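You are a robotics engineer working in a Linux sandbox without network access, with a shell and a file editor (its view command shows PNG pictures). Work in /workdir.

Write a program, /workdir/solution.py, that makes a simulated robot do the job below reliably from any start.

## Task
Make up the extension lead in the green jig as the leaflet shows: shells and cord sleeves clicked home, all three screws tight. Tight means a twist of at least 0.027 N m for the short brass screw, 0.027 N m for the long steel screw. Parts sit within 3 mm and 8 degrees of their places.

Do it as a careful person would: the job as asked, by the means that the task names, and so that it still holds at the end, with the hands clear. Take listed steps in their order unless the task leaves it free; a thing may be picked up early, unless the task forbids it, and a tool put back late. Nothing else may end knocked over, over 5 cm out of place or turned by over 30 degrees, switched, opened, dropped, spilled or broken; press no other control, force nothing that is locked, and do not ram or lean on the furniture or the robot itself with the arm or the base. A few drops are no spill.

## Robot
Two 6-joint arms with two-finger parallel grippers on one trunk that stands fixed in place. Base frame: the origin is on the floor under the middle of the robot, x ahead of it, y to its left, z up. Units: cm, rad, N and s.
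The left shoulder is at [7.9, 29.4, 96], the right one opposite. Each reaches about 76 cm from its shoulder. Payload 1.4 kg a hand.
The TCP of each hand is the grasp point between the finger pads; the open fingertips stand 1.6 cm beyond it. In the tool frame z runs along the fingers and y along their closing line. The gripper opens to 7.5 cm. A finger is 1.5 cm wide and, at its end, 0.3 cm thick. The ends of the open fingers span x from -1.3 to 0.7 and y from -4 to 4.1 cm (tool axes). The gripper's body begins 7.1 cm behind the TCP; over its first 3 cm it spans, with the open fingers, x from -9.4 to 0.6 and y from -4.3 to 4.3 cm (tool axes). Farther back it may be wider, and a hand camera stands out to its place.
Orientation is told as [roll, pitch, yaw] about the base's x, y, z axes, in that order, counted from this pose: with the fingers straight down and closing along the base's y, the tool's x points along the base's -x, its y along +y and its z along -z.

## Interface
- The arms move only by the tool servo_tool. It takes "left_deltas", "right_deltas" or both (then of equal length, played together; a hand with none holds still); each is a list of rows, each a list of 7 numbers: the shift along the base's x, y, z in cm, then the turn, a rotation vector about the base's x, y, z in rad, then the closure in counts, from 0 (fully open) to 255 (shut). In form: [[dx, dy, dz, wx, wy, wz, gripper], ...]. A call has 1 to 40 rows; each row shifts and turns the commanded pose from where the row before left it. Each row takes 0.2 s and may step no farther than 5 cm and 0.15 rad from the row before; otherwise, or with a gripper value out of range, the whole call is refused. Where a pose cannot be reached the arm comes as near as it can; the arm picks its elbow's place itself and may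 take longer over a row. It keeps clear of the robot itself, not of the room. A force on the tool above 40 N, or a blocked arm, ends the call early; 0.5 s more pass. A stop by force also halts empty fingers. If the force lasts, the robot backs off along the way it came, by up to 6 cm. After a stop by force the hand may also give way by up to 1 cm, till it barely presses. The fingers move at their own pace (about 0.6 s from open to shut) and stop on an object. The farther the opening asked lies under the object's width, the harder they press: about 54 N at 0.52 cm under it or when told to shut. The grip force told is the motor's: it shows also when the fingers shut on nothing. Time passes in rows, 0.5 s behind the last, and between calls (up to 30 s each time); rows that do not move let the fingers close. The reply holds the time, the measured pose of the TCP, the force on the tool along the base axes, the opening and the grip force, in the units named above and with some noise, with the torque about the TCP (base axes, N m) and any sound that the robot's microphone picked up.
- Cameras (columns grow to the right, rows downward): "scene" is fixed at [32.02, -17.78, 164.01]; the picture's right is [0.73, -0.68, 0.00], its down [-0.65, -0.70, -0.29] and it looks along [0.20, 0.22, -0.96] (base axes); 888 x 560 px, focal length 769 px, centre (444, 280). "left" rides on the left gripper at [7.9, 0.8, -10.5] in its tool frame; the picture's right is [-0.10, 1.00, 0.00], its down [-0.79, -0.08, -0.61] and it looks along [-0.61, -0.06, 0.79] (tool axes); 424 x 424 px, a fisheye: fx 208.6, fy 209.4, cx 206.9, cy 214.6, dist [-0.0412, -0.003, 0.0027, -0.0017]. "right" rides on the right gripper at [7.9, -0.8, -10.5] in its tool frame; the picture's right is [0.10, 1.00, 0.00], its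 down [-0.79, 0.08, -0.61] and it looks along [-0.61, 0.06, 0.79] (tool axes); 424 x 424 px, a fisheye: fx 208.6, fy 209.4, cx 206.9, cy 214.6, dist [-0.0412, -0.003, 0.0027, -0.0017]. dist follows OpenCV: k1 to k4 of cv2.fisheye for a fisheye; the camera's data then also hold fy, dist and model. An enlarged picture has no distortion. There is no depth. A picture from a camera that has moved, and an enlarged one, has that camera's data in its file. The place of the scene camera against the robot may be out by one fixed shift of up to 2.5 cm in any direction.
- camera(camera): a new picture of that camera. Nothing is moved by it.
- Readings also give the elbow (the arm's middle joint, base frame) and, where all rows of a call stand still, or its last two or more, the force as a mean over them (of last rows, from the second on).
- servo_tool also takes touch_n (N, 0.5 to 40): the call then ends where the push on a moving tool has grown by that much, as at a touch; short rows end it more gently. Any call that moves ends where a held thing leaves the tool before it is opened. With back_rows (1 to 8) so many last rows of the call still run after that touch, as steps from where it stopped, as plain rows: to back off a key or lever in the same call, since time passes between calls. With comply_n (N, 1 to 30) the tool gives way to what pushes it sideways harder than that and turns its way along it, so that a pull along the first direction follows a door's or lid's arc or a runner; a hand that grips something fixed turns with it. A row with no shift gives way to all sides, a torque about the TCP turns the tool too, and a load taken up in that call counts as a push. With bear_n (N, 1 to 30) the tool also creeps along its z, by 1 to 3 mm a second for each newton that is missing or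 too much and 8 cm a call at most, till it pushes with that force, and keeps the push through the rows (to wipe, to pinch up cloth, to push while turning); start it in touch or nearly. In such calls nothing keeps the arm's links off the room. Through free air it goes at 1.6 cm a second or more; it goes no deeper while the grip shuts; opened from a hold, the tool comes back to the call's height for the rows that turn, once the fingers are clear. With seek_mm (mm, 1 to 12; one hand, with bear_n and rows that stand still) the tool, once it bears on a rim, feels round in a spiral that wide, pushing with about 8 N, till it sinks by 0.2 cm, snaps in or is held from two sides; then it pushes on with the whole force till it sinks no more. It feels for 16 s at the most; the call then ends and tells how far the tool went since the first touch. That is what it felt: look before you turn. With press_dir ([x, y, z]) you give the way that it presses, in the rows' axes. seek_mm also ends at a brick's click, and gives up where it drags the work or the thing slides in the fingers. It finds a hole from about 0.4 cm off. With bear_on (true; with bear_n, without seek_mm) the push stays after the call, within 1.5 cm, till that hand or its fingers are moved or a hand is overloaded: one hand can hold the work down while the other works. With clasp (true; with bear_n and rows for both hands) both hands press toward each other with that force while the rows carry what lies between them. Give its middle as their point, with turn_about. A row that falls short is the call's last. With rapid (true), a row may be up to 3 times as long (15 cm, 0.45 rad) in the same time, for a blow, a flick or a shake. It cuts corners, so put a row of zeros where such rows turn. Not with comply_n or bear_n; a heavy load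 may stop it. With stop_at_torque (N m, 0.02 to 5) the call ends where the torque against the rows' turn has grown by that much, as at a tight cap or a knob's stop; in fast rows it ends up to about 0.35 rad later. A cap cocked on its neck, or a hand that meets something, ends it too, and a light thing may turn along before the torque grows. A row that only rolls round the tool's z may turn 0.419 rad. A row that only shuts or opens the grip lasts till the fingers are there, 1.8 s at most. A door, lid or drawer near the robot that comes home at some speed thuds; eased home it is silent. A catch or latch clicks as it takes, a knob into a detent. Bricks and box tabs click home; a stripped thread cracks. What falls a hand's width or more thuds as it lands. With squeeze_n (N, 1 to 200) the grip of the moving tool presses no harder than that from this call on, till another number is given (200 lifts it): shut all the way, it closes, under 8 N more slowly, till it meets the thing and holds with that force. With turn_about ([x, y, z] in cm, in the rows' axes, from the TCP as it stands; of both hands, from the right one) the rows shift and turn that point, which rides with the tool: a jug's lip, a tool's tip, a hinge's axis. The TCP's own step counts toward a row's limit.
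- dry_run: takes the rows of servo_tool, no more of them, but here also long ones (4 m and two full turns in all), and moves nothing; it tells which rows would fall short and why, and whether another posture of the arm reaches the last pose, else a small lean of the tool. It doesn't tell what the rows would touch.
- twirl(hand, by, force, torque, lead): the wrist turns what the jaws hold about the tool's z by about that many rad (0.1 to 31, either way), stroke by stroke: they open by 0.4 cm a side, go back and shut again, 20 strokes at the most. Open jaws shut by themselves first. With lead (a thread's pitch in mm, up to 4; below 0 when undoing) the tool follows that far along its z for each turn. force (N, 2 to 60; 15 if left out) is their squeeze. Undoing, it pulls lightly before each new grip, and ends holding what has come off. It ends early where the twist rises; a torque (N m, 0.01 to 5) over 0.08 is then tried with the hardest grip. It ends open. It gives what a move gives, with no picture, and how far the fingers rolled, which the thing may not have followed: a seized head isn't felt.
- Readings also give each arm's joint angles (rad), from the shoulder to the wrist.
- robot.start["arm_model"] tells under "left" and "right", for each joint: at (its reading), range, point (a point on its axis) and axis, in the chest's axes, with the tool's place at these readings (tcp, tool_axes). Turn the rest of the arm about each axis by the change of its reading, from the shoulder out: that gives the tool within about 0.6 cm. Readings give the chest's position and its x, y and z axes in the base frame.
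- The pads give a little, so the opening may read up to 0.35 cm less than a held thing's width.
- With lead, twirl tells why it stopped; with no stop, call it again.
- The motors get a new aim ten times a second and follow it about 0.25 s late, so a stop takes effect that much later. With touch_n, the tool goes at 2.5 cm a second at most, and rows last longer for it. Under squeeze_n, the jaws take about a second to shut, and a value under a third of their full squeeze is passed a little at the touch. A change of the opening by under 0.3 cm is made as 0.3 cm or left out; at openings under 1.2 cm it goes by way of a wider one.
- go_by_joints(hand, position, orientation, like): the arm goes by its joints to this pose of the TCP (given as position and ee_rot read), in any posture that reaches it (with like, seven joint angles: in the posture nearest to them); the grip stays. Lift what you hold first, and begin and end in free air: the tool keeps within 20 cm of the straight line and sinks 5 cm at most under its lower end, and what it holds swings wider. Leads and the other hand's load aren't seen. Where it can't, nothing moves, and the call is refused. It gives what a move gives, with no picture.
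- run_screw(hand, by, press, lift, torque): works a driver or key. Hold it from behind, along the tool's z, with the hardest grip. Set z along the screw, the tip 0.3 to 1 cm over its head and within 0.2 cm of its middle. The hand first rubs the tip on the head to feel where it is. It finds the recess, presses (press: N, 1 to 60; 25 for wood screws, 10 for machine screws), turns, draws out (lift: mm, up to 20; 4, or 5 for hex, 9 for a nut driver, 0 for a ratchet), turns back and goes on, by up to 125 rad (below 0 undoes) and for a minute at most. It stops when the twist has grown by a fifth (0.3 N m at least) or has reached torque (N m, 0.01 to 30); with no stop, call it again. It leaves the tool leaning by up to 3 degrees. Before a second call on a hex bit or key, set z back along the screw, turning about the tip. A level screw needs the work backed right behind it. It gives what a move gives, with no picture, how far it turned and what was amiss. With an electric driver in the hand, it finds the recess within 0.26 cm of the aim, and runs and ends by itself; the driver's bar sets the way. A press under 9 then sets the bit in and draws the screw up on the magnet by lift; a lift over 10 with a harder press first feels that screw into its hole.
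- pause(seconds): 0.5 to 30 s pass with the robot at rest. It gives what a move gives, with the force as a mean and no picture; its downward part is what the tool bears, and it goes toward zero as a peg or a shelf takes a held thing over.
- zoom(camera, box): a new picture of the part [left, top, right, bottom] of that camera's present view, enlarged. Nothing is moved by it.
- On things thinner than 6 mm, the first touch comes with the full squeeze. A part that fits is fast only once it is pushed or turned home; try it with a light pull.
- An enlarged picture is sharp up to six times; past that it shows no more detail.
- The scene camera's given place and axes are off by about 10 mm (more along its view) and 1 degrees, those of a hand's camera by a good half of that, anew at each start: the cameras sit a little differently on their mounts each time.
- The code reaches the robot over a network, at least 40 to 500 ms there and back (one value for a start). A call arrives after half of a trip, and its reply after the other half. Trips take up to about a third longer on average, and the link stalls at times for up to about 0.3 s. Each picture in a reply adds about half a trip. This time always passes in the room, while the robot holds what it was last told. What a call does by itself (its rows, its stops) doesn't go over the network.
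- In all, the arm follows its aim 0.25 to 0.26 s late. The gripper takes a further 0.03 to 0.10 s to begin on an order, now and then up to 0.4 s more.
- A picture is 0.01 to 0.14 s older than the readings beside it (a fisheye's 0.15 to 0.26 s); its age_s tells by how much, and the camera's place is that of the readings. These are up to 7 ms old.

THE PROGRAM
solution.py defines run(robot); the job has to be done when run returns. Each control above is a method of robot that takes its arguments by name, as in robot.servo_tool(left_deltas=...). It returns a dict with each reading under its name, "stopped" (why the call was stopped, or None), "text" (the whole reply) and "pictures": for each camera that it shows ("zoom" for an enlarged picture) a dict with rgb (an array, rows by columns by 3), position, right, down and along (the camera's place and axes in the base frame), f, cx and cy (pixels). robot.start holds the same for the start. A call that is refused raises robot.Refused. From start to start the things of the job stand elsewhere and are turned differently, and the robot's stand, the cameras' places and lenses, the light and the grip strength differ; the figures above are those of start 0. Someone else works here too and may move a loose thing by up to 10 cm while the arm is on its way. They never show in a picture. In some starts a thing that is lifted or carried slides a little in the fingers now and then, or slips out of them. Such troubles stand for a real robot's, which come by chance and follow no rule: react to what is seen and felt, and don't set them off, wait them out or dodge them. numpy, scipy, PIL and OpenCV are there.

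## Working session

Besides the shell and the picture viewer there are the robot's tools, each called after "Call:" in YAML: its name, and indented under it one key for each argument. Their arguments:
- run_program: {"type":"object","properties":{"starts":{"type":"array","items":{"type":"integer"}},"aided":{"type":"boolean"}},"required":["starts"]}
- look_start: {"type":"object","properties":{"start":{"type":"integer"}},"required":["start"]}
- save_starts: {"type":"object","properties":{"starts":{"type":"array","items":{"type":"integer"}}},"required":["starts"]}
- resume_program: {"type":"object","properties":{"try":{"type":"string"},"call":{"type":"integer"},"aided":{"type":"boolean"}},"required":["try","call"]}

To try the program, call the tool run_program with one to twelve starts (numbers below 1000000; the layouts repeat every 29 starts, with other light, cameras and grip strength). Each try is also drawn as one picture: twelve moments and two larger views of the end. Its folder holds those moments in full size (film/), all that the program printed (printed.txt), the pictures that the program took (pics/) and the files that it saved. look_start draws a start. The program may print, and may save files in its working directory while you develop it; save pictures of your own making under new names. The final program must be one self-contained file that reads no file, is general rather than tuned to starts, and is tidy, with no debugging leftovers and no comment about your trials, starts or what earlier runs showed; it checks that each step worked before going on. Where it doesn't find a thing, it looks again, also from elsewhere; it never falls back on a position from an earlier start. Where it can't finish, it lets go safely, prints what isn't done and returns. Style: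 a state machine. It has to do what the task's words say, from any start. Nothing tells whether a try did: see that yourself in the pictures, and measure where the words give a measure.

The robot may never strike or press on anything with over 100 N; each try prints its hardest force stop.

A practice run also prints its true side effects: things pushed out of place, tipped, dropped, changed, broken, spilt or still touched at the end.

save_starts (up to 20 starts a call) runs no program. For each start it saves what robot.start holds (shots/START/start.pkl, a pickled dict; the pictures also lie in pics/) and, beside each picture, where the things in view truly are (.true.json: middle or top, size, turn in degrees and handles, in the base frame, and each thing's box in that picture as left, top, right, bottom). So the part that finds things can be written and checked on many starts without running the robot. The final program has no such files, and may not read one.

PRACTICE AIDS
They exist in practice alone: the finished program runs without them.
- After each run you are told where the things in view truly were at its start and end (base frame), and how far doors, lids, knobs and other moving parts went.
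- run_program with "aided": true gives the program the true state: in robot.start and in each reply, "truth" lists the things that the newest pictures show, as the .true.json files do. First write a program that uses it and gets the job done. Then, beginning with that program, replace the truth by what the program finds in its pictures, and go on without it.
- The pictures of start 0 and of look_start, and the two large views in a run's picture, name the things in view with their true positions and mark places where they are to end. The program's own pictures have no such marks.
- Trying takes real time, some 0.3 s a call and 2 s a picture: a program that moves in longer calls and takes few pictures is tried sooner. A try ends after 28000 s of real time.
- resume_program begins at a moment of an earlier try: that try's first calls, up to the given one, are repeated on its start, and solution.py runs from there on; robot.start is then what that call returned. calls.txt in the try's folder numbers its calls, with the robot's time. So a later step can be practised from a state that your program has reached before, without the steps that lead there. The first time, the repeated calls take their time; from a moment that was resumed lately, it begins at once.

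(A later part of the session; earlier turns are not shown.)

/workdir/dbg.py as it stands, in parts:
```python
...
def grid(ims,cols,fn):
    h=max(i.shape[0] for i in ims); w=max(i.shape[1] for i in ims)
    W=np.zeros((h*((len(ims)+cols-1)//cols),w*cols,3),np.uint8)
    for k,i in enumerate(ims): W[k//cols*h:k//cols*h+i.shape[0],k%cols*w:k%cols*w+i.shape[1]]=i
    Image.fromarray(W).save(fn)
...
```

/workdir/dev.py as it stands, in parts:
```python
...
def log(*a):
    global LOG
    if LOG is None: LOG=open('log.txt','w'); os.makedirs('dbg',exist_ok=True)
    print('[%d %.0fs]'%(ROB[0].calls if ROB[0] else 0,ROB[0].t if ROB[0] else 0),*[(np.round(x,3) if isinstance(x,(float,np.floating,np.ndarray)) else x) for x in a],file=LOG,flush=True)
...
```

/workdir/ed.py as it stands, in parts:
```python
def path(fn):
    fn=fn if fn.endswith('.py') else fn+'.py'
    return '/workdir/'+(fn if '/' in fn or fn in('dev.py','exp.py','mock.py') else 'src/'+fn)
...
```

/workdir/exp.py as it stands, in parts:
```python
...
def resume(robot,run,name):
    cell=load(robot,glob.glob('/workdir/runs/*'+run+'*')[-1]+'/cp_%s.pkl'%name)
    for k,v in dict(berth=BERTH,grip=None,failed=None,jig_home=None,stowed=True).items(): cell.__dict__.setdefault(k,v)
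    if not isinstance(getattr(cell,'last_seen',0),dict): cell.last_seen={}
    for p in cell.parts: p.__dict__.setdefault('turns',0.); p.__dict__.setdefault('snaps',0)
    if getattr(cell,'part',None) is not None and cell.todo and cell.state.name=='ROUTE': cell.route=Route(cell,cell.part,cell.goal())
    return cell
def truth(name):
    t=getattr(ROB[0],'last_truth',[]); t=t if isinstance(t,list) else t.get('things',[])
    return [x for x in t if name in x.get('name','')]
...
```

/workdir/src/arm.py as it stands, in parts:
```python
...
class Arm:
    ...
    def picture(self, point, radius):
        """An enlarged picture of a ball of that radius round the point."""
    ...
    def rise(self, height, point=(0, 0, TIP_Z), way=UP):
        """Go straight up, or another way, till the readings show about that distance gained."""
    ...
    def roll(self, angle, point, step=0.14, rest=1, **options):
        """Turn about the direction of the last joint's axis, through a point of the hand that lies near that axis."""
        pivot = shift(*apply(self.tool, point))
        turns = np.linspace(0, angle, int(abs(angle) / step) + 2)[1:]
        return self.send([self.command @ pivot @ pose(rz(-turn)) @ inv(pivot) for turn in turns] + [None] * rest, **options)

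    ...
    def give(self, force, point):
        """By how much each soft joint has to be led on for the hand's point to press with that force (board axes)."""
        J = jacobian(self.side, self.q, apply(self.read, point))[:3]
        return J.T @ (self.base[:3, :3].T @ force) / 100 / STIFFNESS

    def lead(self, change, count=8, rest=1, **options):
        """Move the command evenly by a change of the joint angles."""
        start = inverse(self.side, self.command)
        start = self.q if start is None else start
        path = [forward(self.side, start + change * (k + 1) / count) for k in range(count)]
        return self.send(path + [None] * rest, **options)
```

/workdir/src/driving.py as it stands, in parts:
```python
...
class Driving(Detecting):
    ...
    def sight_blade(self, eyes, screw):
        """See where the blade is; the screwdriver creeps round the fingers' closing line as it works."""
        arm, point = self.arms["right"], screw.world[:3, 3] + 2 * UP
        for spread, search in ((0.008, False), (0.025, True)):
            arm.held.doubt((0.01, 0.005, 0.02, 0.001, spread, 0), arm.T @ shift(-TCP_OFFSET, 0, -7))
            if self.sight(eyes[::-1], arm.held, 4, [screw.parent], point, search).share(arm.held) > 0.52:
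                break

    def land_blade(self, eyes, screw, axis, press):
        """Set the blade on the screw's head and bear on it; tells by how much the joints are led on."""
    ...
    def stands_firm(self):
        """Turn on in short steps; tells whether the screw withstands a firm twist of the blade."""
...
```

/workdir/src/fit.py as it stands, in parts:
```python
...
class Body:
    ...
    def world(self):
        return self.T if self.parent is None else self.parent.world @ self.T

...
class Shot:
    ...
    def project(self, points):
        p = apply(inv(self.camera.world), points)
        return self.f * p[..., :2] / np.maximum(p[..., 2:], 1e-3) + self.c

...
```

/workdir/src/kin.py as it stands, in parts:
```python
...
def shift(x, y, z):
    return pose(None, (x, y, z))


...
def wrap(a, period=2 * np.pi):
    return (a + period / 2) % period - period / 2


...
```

View /workdir/pics/a.png

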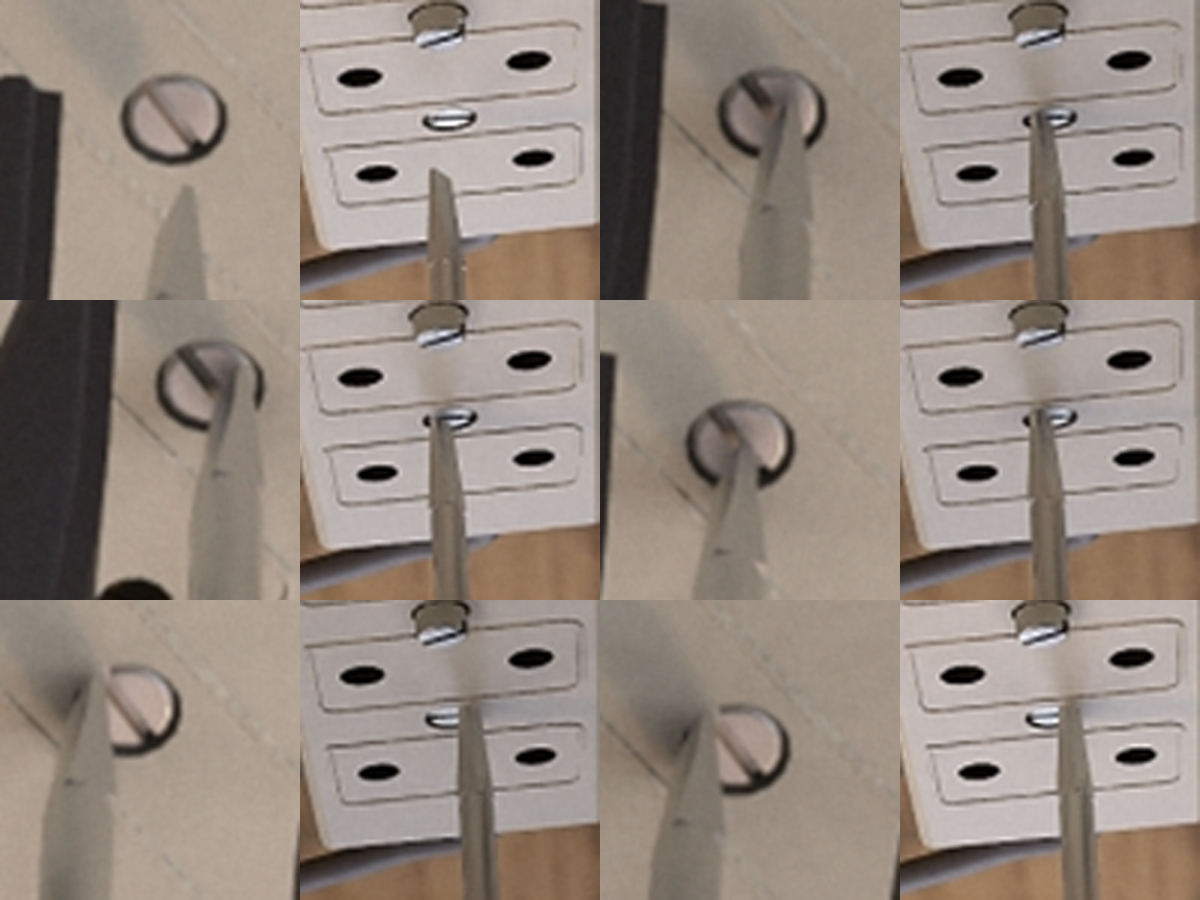

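```bash
cd /workdir; grep -E "^(177[0-9]|178[01]) " runs/065*/trace.txt | sed -E 's/ +/ /g' | cut -c1-150; echo;  grep -E "^(16(0[4-9]|1[0-7])) " runs/062*/trace.txt | sed -E 's/ +/ /g' | cut -c1-150; grep -n -A6 "^def spins" src/grips.py
```

```text
1772 r n3 cmd -0.00 0.30 -0.15 | got -0.18 0.54 0.41 | lag 0.00 1.07 -0.10 | F 0.8 -1.5 0.3 | qlag -0.60 2.43 -4.18 1.24 0.06 0.69 | at 4.69 -1.81 11.
1773 r n3 cmd 0.17 -0.20 -0.52 | got 0.15 -0.18 -0.65 | lag 0.02 1.05 0.03 | F 0.1 -0.1 -1.1 | qlag -0.63 2.06 -3.81 1.09 0.12 0.62 | at 4.85 -2.00 10
1776 r n2 cmd 0.04 -0.02 -0.12 | got -0.01 0.08 -0.10 | lag 0.03 1.05 0.04 | F -0.4 0.4 0.3 | qlag -0.63 2.42 -4.50 1.71 0.07 0.62 | at 4.81 -1.96 10.
1777 r n2 cmd 0.03 -0.07 -0.04 | got 0.01 -0.06 -0.00 | lag 0.06 1.03 0.00 | F 1.0 -1.4 -0.3 | qlag -0.66 2.02 -3.67 1.03 0.11 0.67 | at 4.83 -2.03 10
1778 r n2 cmd 0.03 -0.03 -0.19 | got -0.01 0.03 -0.03 | lag 0.10 0.97 -0.16 | F 0.0 0.5 0.0 | qlag -0.65 1.79 -2.86 0.44 0.07 0.59 | at 4.82 -2.00 10.
1779 r n2 cmd 0.03 -0.04 -0.18 | got 0.01 -0.18 -0.21 | lag 0.12 1.10 -0.12 | F -1.4 4.5 0.7 | qlag -0.77 2.32 -3.94 1.15 0.14 0.65 | at 4.85 -2.20 10
1780 r n2 cmd 0.01 0.09 -0.03 | got 0.10 0.01 -0.09 | lag 0.04 1.18 -0.06 | F 0.3 -0.3 0.4 | qlag -0.71 2.70 -4.77 1.64 0.12 0.59 | at 4.95 -2.20 10.0
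1781 r n5 cmd 0.17 -0.50 -1.11 | got -0.09 -0.03 -0.08 | lag 0.29 0.71 -1.09 | F 2.8 -3.9 3.0 | qlag -0.76 3.18 -3.45 1.10 0.26 0.48 | at 4.87 -2.23 9

1604 r n3 cmd -0.22 0.65 1.43 | got -0.01 0.07 0.09 | lag -0.06 1.23 0.07 | F -0.5 0.8 0.5 | qlag -0.63 2.90 -5.37 2.11 0.08 0.56 | at -2.24 -5.51 10.
1605 r n5 cmd 0.00 0.00 1.30 | got -0.16 0.26 1.08 | lag 0.10 0.96 0.29 | F -1.5 2.3 -0.1 | qlag -0.63 2.49 -5.15 2.64 0.02 0.56 | at -2.41 -5.23 11.1
1606 r n29 cmd 7.06 4.32 0.49 | got 7.09 4.30 0.77 | lag 0.07 0.98 0.01 | F 1.3 -1.4 -0.3 | qlag -0.53 2.11 -3.80 1.22 -0.23 1.10 | at 4.91 -1.55 11.5
1607 r n4 cmd 0.10 -0.12 -0.79 | got 0.17 -0.26 -1.05 | lag 0.00 1.13 0.27 | F -0.2 1.0 0.0 | qlag -0.58 1.80 -3.80 1.02 -0.10 0.88 | at 5.09 -1.83 10
1608 r n2 cmd -0.07 0.15 0.15 | got 0.01 0.05 0.04 | lag -0.08 1.23 0.38 | F 0.5 0.3 -1.1 | qlag -0.56 2.12 -4.63 1.47 -0.05 0.79 | at 5.10 -1.78 10.5
1609 r n2 cmd -0.04 0.06 0.08 | got -0.04 0.09 0.15 | lag -0.08 1.20 0.31 | F 0.3 0.1 -0.8 | qlag -0.56 2.24 -4.71 1.53 0.02 0.67 | at 5.06 -1.68 10.7
1612 r n2 cmd -0.05 0.05 -0.16 | got -0.10 0.22 0.16 | lag -0.03 1.10 0.01 | F 1.1 -1.6 -1.0 | qlag -0.56 2.69 -4.93 1.79 0.04 0.66 | at 4.93 -1.47 10
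1613 r n3 cmd 0.03 -0.14 -0.34 | got 0.08 -0.17 -0.41 | lag -0.08 1.13 0.09 | F 1.3 -1.4 -1.1 | qlag -0.57 2.61 -4.95 1.78 0.11 0.73 | at 5.02 -1.66 1
1614 r n3 cmd -0.03 0.02 -0.21 | got -0.10 0.06 0.01 | lag -0.00 1.10 -0.14 | F -0.2 0.5 -0.3 | qlag -0.64 2.89 -5.01 1.86 0.16 0.80 | at 4.92 -1.61 1
1615 r n2 cmd 0.03 -0.01 -0.15 | got 0.05 0.00 -0.03 | lag -0.03 1.08 -0.26 | F -0.5 -1.6 -1.0 | qlag -0.50 3.05 -4.99 1.77 -0.10 0.60 | at 4.97 -1.61
1616 r n2 cmd -0.00 -0.01 -0.19 | got -0.10 -0.01 -0.27 | lag 0.07 1.08 -0.18 | F 0.8 -1.2 0.3 | qlag -0.63 2.59 -4.34 1.35 -0.03 0.69 | at 4.88 -1.63
1617 r n5 cmd 0.21 -0.61 -1.48 | got 0.01 -0.01 -0.07 | lag 0.27 0.48 -1.59 | F 0.7 -0.8 3.1 | qlag -0.57 3.87 -3.69 1.42 0.14 0.63 | at 4.89 -1.64 10
```

```bash
cd /workdir; cat > solution.py <<'X'
import sys; sys.path.insert(0,'/workdir')
from exp import *
import driving
def run(robot):
    cell=resume(robot,'062','down'); R=cell.arms['right']; L=cell.arms['left']; d=R.held
    eyes,screw,axis=cell.dev; screw.T=shift(.9,0,screw.T[2,3]); ims=[]
    def pic():
        p=screw.world[:3,3]; sh=R.picture(p,1); c=sh.project(p).astype(int); ims.append(cv2.resize(np.pad(sh.rgb,((60,60),(60,60),(0,0)))[c[1]+25:c[1]+105,c[0]+20:c[0]+100],(200,200),interpolation=cv2.INTER_CUBIC))
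    def at(): return d.world[:3,3]-screw.world[:3,3]
    def yaws(): return min(truth('steel screw'),key=lambda x:x['centre'][2])['yaw'],truth('flat screwd')[0]['yaw']
    R.roll(0-R.q[5],d.T[:3,3])
    for k,mode in enumerate('ssssssppppppqqqqqq'):
        cell.sight_blade(eyes,screw); ys,yd=yaws(); mis=wrap(np.radians(yd-ys)+np.pi/2,np.pi)-np.pi/2
        R.roll(-mis+(0 if mode=='s' else .3),d.T[:3,3])
        a=np.radians(ys+90); n=np.array([-np.sin(a),np.cos(a),0])*(-1)**k
        T0=screw.T; screw.T=inv(screw.parent.world)@shift(*-.13*n*(mode=='s'))@screw.world
        led=cell.land_blade(eyes,screw,axis,dict(s=2.5,p=4,q=9)[mode]); screw.T=T0; tip=d.T[:3,3]; a0=at(); pic(); y=yaws()
        if mode=='s':
            side=R.give(4.5*n,tip); R.lead(side,12,1); a1=at(); pic(); more=R.give(-3*UP,tip); R.lead(more-side,5,1); led=led+more
        else: a1=a0
        st=R.roll(-.3 if mode=='s' else -.6,tip,.04,stop_at_torque=.1)
        log('RESULT',mode,'yaws',y,'land n %.2f'%(a0@n),a0,'slid %.2f z %.2f'%(a1@n,a1[2]),bool(st),R.torque[2],'tip',tip[:2]+(4.4,0))
        if not st: R.lead(-led,3,0)
        R.rise(.8,tip)
    grid(ims,6,'/workdir/pics/a.png')
X
```

```text
(no output)
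```

Call:
resume_program:
  try: "062_start0"
  call: 1769
  aided: true

```text
start 0: the program ran to its end; ended at 4252 s after 400 calls; force stops 0; side effects: el driver is still touched; picture: runs/066_start0/film.png
truly, at the start (base frame, cm): brass prong middle [51.5, 6.3, 73.3], turned 98.0 degrees; brass contact rail middle [49.3, 27.2, 72.2], turned 156.0 degrees; brass prong middle [46.6, 7.3, 73.3], turned 139.0 degrees; brass contact rail middle [48.4, 12.8, 73.5], turned 2.0 degrees; white lower shell middle [60.8, 4.5, 74.0], turned -90.0 degrees; cream lower shell middle [61.0, 13.5, 74.0], turned -90.0 degrees; white upper shell middle [54.6, 4.5, 74.0], turned -90.0 degrees; cream upper shell middle [54.3, 13.5, 73.6], turned -90.0 degrees; white cord sleeve middle [57.0, -21.1, 74.0], turned -90.0 degrees; black cord sleeve middle [51.2, -21.6, 74.0], turned -90.0 degrees; long steel screw middle [55.1, 21.5, 73.2], turned 63.0 degrees; long steel screw middle [42.3, 21.3, 72.2], turned 157.0 degrees; yellow flat screwdriver middle [60.1, 21.8, 79.7], turned -90.0 degrees; green jig middle [53.8, -7.0, 74.4], turned -90.0 degrees; lead work board middle [53.8, -10.0, 74.6], turned -90.0 degrees; short grey cord middle [53.8, -34.6, 73.3]
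truly, at the end (base frame, cm): brass contact rail middle [49.9, -7.7, 75.2], turned -92.0 degrees; brass contact rail middle [48.0, -7.7, 75.2], turned -92.0 degrees; cream lower shell middle [48.9, -8.2, 74.9], turned -92.0 degrees; white upper shell middle [54.7, -10.6, 75.5], turned -92.0 degrees; cream upper shell middle [48.9, -8.2, 75.9], turned -92.0 degrees; white cord sleeve middle [54.6, -11.9, 75.2], turned -94.0 degrees; black cord sleeve middle [48.8, -13.0, 75.3], turned -88.0 degrees; long steel screw middle [48.9, -9.1, 75.6], turned -11.0 degrees; long steel screw middle [49.0, -6.3, 75.9], turned -157.0 degrees; yellow flat screwdriver middle [50.9, -7.1, 84.0], turned -94.0 degrees; green jig middle [51.5, -8.3, 74.4], turned -92.0 degrees; lead work board middle [53.6, -10.1, 74.6], turned -91.0 degrees; short grey cord middle [52.5, -25.5, 73.6]; extension lead leaflet middle [77.5, -10.8, 84.4], turned -90.0 degrees; orange tester screwdriver middle [68.0, 25.1, 72.6], turned -12.0 degrees; white plug middle [72.2, 22.9, 74.0], turned 161.0 degrees
```

```bash
cd /workdir; grep -E "RESULT|SOUND" runs/066*/log.txt | sed -E 's/ +/ /g' | cut -c1-160; tail -5 runs/066*/printed.txt
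```

```text
[1792 3696s] RESULT s yaws (-8.0, -59.0) land n -0.24 [ 0.221 -0.185 -0.114] slid 0.52 z -0.04 False 0.034 tip [0.342 0.141]
[1820 3734s] RESULT s yaws (-8.0, -60.0) land n -0.22 [-0.217 0.013 -0.073] slid 1.01 z -0.16 False 0.001 tip [0.435 0.164]
[1845 3767s] RESULT s yaws (-8.0, -59.0) land n -0.16 [ 0.139 -0.195 -0.098] slid 0.52 z -0.03 False 0.081 tip [0.435 0.146]
[1866 3796s] RESULT s yaws (-8.0, -60.0) land n -0.11 [-0.122 -0.073 -0.071] slid 2.39 z -0.06 False 0.059 tip [0.507 0.168]
[1887 3825s] RESULT s yaws (-8.0, -59.0) land n -0.19 [ 0.168 -0.182 -0.062] slid 0.31 z -0.06 False 0.069 tip [0.574 0.164]
[1914 3861s] RESULT s yaws (-8.0, -60.0) land n -0.16 [-0.161 -0.022 -0.078] slid 3.13 z -0.08 False 0.019 tip [0.67 0.16]
[1930 3885s] RESULT p yaws (-8.0, -59.0) land n -0.02 [-0.001 -0.16 -0.117] slid -0.02 z -0.12 False 0.073 tip [0.75 0.145]
[1951 3916s] RESULT p yaws (-8.0, -60.0) land n -0.03 [-0.039 -0.066 -0.092] slid -0.03 z -0.09 False 0.063 tip [0.733 0.122]
[1970 3945s] RESULT p yaws (-8.0, -60.0) land n 0.10 [-0.112 -0.051 -0.115] slid 0.10 z -0.12 True 0.041 tip [0.731 0.117]
[1993 3978s] RESULT p yaws (-8.0, -61.0) land n 0.02 [ 0.005 -0.056 -0.1 ] slid 0.02 z -0.10 False 0.121 tip [0.732 0.122]
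[2015 4009s] RESULT p yaws (-8.0, -60.0) land n -0.01 [-0.014 -0.203 -0.096] slid -0.01 z -0.10 True -0.001 tip [0.71 0.14]
[2036 4039s] RESULT p yaws (-8.0, -60.0) land n -0.06 [-0.077 -0.105 -0.107] slid -0.06 z -0.11 False 0.073 tip [0.726 0.136]
[2052 4064s] RESULT q yaws (-8.0, -60.0) land n -0.05 [ 0.009 -0.271 -0.218] slid -0.05 z -0.22 False 0.062 tip [0.702 0.131]
[2078 4102s] RESULT q yaws (-10.0, -60.0) land n -0.05 [-0.083 -0.193 -0.124] slid -0.05 z -0.12 False 0.059 tip [0.788 0.371]
[2099 4139s] RESULT q yaws (-10.0, -60.0) land n 0.05 [-0.083 -0.195 -0.169] slid 0.05 z -0.17 False 0.01 tip [1.184 0.397]
[2125 4180s] RESULT q yaws (-10.0, -60.0) land n -0.18 [-0.21 -0.156 -0.207] slid -0.18 z -0.21 False 0.044 tip [1.597 0.275]
[2145 4209s] RESULT q yaws (-10.0, -61.0) land n 0.09 [-0.121 -0.166 -0.187] slid 0.09 z -0.19 False 0.063 tip [1.81 0.186]
[2167 4249s] RESULT q yaws (-11.0, -60.0) land n -0.12 [-0.151 -0.168 -0.167] slid -0.12 z -0.17 False 0.072 tip [1.956 0.142]
```

View /workdir/pics/a.png

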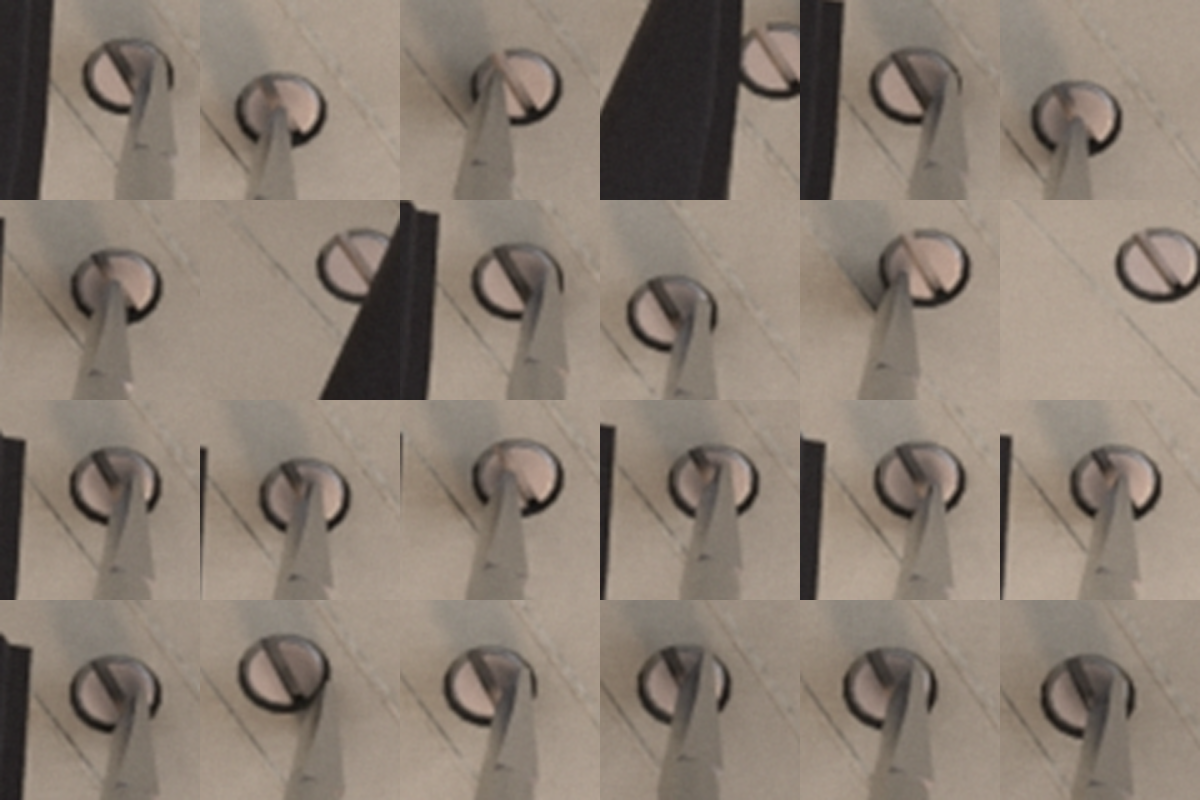

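```bash
cd /workdir; grep -n -A3 "^def wrap" src/kin.py; grep -n -A4 "def spins" src/*.py; python3 - <<'X'
s=open('solution.py').read()
s=s.replace("wrap(np.radians(yd-ys)+np.pi/2,np.pi)-np.pi/2","wrap(np.radians(yd-ys),np.pi)").replace("'ssssssppppppqqqqqq'","'ppppppppssssss'").replace("4.5*n","3.5*n").replace("R.give(-3*UP,tip)","R.give(-2*UP,tip)")
s=s.replace("        if not st: R.lead(-led,3,0)\n","        if st: R.lead(led,4,1); log('RESULT firm',cell.stands_firm())\n        R.lead(-led,3,0)\n")
open('solution.py','w').write(s)
X
```

```text
64:def wrap(a, period=2 * np.pi):
65-    return (a + period / 2) % period - period / 2
66-
67-
src/parts.py:165:def spins(count):
src/parts.py-166-    return [pose(rz(2 * np.pi * k / count)) for k in range(count)]
src/parts.py-167-
src/parts.py-168-
src/parts.py-169-def likenesses(kind):
```

Call:
resume_program:
  try: "062_start0"
  call: 1769
  aided: true

```text
start 0: the program ran to its end; ended at 4141 s after 348 calls; force stops 0; side effects: el driver is still touched; picture: runs/067_start0/film.png
truly, at the start (base frame, cm): brass prong middle [51.5, 6.3, 73.3], turned 98.0 degrees; brass contact rail middle [49.3, 27.2, 72.2], turned 156.0 degrees; brass prong middle [46.6, 7.3, 73.3], turned 139.0 degrees; brass contact rail middle [48.4, 12.8, 73.5], turned 2.0 degrees; white lower shell middle [60.8, 4.5, 74.0], turned -90.0 degrees; cream lower shell middle [61.0, 13.5, 74.0], turned -90.0 degrees; white upper shell middle [54.6, 4.5, 74.0], turned -90.0 degrees; cream upper shell middle [54.3, 13.5, 73.6], turned -90.0 degrees; white cord sleeve middle [57.0, -21.1, 74.0], turned -90.0 degrees; black cord sleeve middle [51.2, -21.6, 74.0], turned -90.0 degrees; long steel screw middle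 [55.1, 21.5, 73.2], turned 63.0 degrees; long steel screw middle [42.3, 21.3, 72.2], turned 157.0 degrees; yellow flat screwdriver middle [60.1, 21.8, 79.7], turned -90.0 degrees; green jig middle [53.8, -7.0, 74.4], turned -90.0 degrees; lead work board middle [53.8, -10.0, 74.6], turned -90.0 degrees; short grey cord middle [53.8, -34.6, 73.3]
truly, at the end (base frame, cm): brass prong middle [53.5, -8.5, 75.0], turned -94.0 degrees; brass contact rail middle [47.7, -7.8, 75.2], turned -92.0 degrees; white lower shell middle [54.4, -10.7, 74.8], turned -92.0 degrees; cream lower shell middle [48.6, -8.3, 74.9], turned -92.0 degrees; white upper shell middle [54.4, -10.7, 75.5], turned -92.0 degrees; cream upper shell middle [48.6, -8.3, 75.9], turned -92.0 degrees; white cord sleeve middle [54.3, -12.1, 75.2], turned -94.0 degrees; black cord sleeve middle [48.5, -13.1, 75.3], turned -88.0 degrees; short brass screw middle [54.4, -10.3, 75.6], turned 136.0 degrees; long steel screw middle [48.6, -9.2, 75.6], turned -25.0 degrees; long steel screw middle [48.7, -6.4, 75.9], turned -157.0 degrees; yellow flat screwdriver middle [48.8, -9.1, 84.0], turned 141.0 degrees; green jig middle [51.2, -8.4, 74.4], turned -92.0 degrees; lead work board middle [53.5, -10.1, 74.6], turned -91.0 degrees; short grey cord middle [52.4, -25.6, 73.6]; orange tester screwdriver middle [68.0, 25.1, 72.6], turned -12.0 degrees
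```

```bash
cd /workdir; grep -E "RESULT|SOUND|twist" runs/067*/log.txt | sed -E 's/ +/ /g' | cut -c1-160|head -60; tail -5 runs/067*/printed.txt
```

```text
[1791 3691s] RESULT p yaws (-8.0, -172.0) land n -0.00 [ 0.003 -0.003 -0.1 ] slid -0.00 z -0.10 False 0.051 tip [0.339 0.139]
[1812 3719s] RESULT p yaws (-20.0, 176.0) land n -0.01 [-0.058 -0.128 -0.16 ] slid -0.01 z -0.16 False 0.008 tip [0.407 0.11 ]
[1829 3744s] RESULT p yaws (-20.0, 177.0) land n -0.01 [-0.005 -0.057 -0.113] slid -0.01 z -0.11 False 0.028 tip [0.423 0.096]
[1850 3772s] RESULT p yaws (-20.0, 176.0) land n -0.04 [-0.079 -0.094 -0.104] slid -0.04 z -0.10 False -0.0 tip [0.425 0.083]
[1868 3798s] RESULT p yaws (-20.0, 177.0) land n 0.03 [-0.053 -0.054 -0.096] slid 0.03 z -0.10 False 0.03 tip [0.433 0.077]
[1883 3820s] RESULT p yaws (-20.0, 177.0) land n 0.09 [ 0.041 -0.158 -0.102] slid 0.09 z -0.10 True 0.06 tip [0.444 0.066]
[1885 3823s] twist -0.007 0.071 0.201
[1886 3825s] twist -0.011 0.11 -0.15
[1887 3826s] twist -0.018 0.16 -0.298
[1888 3828s] twist -0.025 0.22 -0.451
[1889 3829s] twist -0.03 0.2 -0.77
[1890 3831s] twist -0.038 0.211 -0.826
[1891 3832s] twist -0.043 0.23 -1.126
[1892 3834s] twist -0.053 0.3 -1.11
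[1893 3835s] twist -0.059 0.269 -1.328
[1894 3836s] RESULT firm True
[1912 3862s] RESULT p yaws (-24.0, 172.0) land n -0.04 [ 0.013 -0.064 -0.111] slid -0.04 z -0.11 False -0.01 tip [0.435 0.05 ]
[1928 3885s] RESULT p yaws (-24.0, 173.0) land n 0.10 [ 0.118 0.011 -0.072] slid 0.10 z -0.07 False 0.019 tip [0.429 0.039]
[1956 3921s] RESULT s yaws (-24.0, 155.0) land n -0.21 [ 0.146 -0.192 -0.108] slid 0.24 z -0.22 True 0.07 tip [0.414 0.032]
[1958 3925s] twist -0.003 0.12 0.0
[1959 3926s] twist -0.012 0.15 -0.038
[1960 3928s] twist -0.019 0.211 -0.222
[1961 3929s] twist -0.026 0.19 -0.388
[1962 3930s] twist -0.033 0.24 -0.532
[1963 3932s] twist -0.038 0.24 -0.816
[1964 3933s] twist -0.046 0.28 -0.892
[1965 3934s] RESULT firm True
[1991 3969s] RESULT s yaws (-25.0, 155.0) land n -0.13 [-0.083 0.135 -0.055] slid 0.71 z -0.17 False 0.06 tip [0.447 0.022]
[2011 3996s] RESULT s yaws (-25.0, 155.0) land n -0.05 [ 0.038 -0.035 -0.098] slid 0.44 z -0.08 False 0.019 tip [0.427 0.033]
[2033 4025s] RESULT s yaws (-25.0, 154.0) land n -0.05 [-0.052 0.005 -0.116] slid 0.53 z -0.26 True 0.16 tip [0.445 0.024]
[2035 4028s] twist 0.0 0.101 -0.268
[2036 4030s] twist -0.01 0.15 -0.27
[2037 4031s] twist -0.016 0.189 -0.495
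[2038 4033s] twist -0.025 0.2 -0.532
[2039 4034s] twist -0.03 0.21 -0.814
[2040 4036s] twist -0.038 0.27 -0.896
[2041 4037s] twist -0.046 0.3 -1.031
[2042 4038s] RESULT firm True
[2066 4070s] RESULT s yaws (-25.0, 154.0) land n -0.15 [ 0.114 -0.101 -0.101] slid 0.24 z -0.22 True 0.09 tip [0.429 0.027]
[2068 4073s] twist -0.006 0.101 -0.035
[2069 4075s] twist -0.01 0.15 -0.366
[2070 4076s] twist -0.017 0.16 -0.51
[2071 4078s] twist -0.022 0.201 -0.772
[2072 4079s] twist -0.031 0.18 -0.816
[2073 4081s] twist -0.038 0.251 -0.993
[2074 4082s] twist -0.043 0.269 -1.273
[2075 4083s] RESULT firm True
[2099 4115s] RESULT s yaws (-25.0, 155.0) land n -0.09 [-0.132 -0.062 -0.076] slid 0.52 z -0.27 True 0.042 tip [0.441 0.017]
[2101 4118s] twist -0.008 0.07 0.014
[2102 4119s] twist -0.02 0.091 0.111
[2103 4121s] twist -0.026 0.1 -0.093
[2104 4122s] twist -0.034 0.13 -0.214
[2105 4124s] twist -0.044 0.139 -0.208
[2106 4125s] twist -0.051 0.14 -0.357
[2107 4127s] twist -0.058 0.129 -0.559
[2108 4128s] twist -0.068 0.119 -0.538
[2109 4130s] twist -0.082 0.17 -0.319
[2110 4131s] twist -0.087 0.109 -0.589
[2111 4132s] twist -0.099 0.13 -0.498
[2112 4134s] twist -0.109 0.129 -0.444
```

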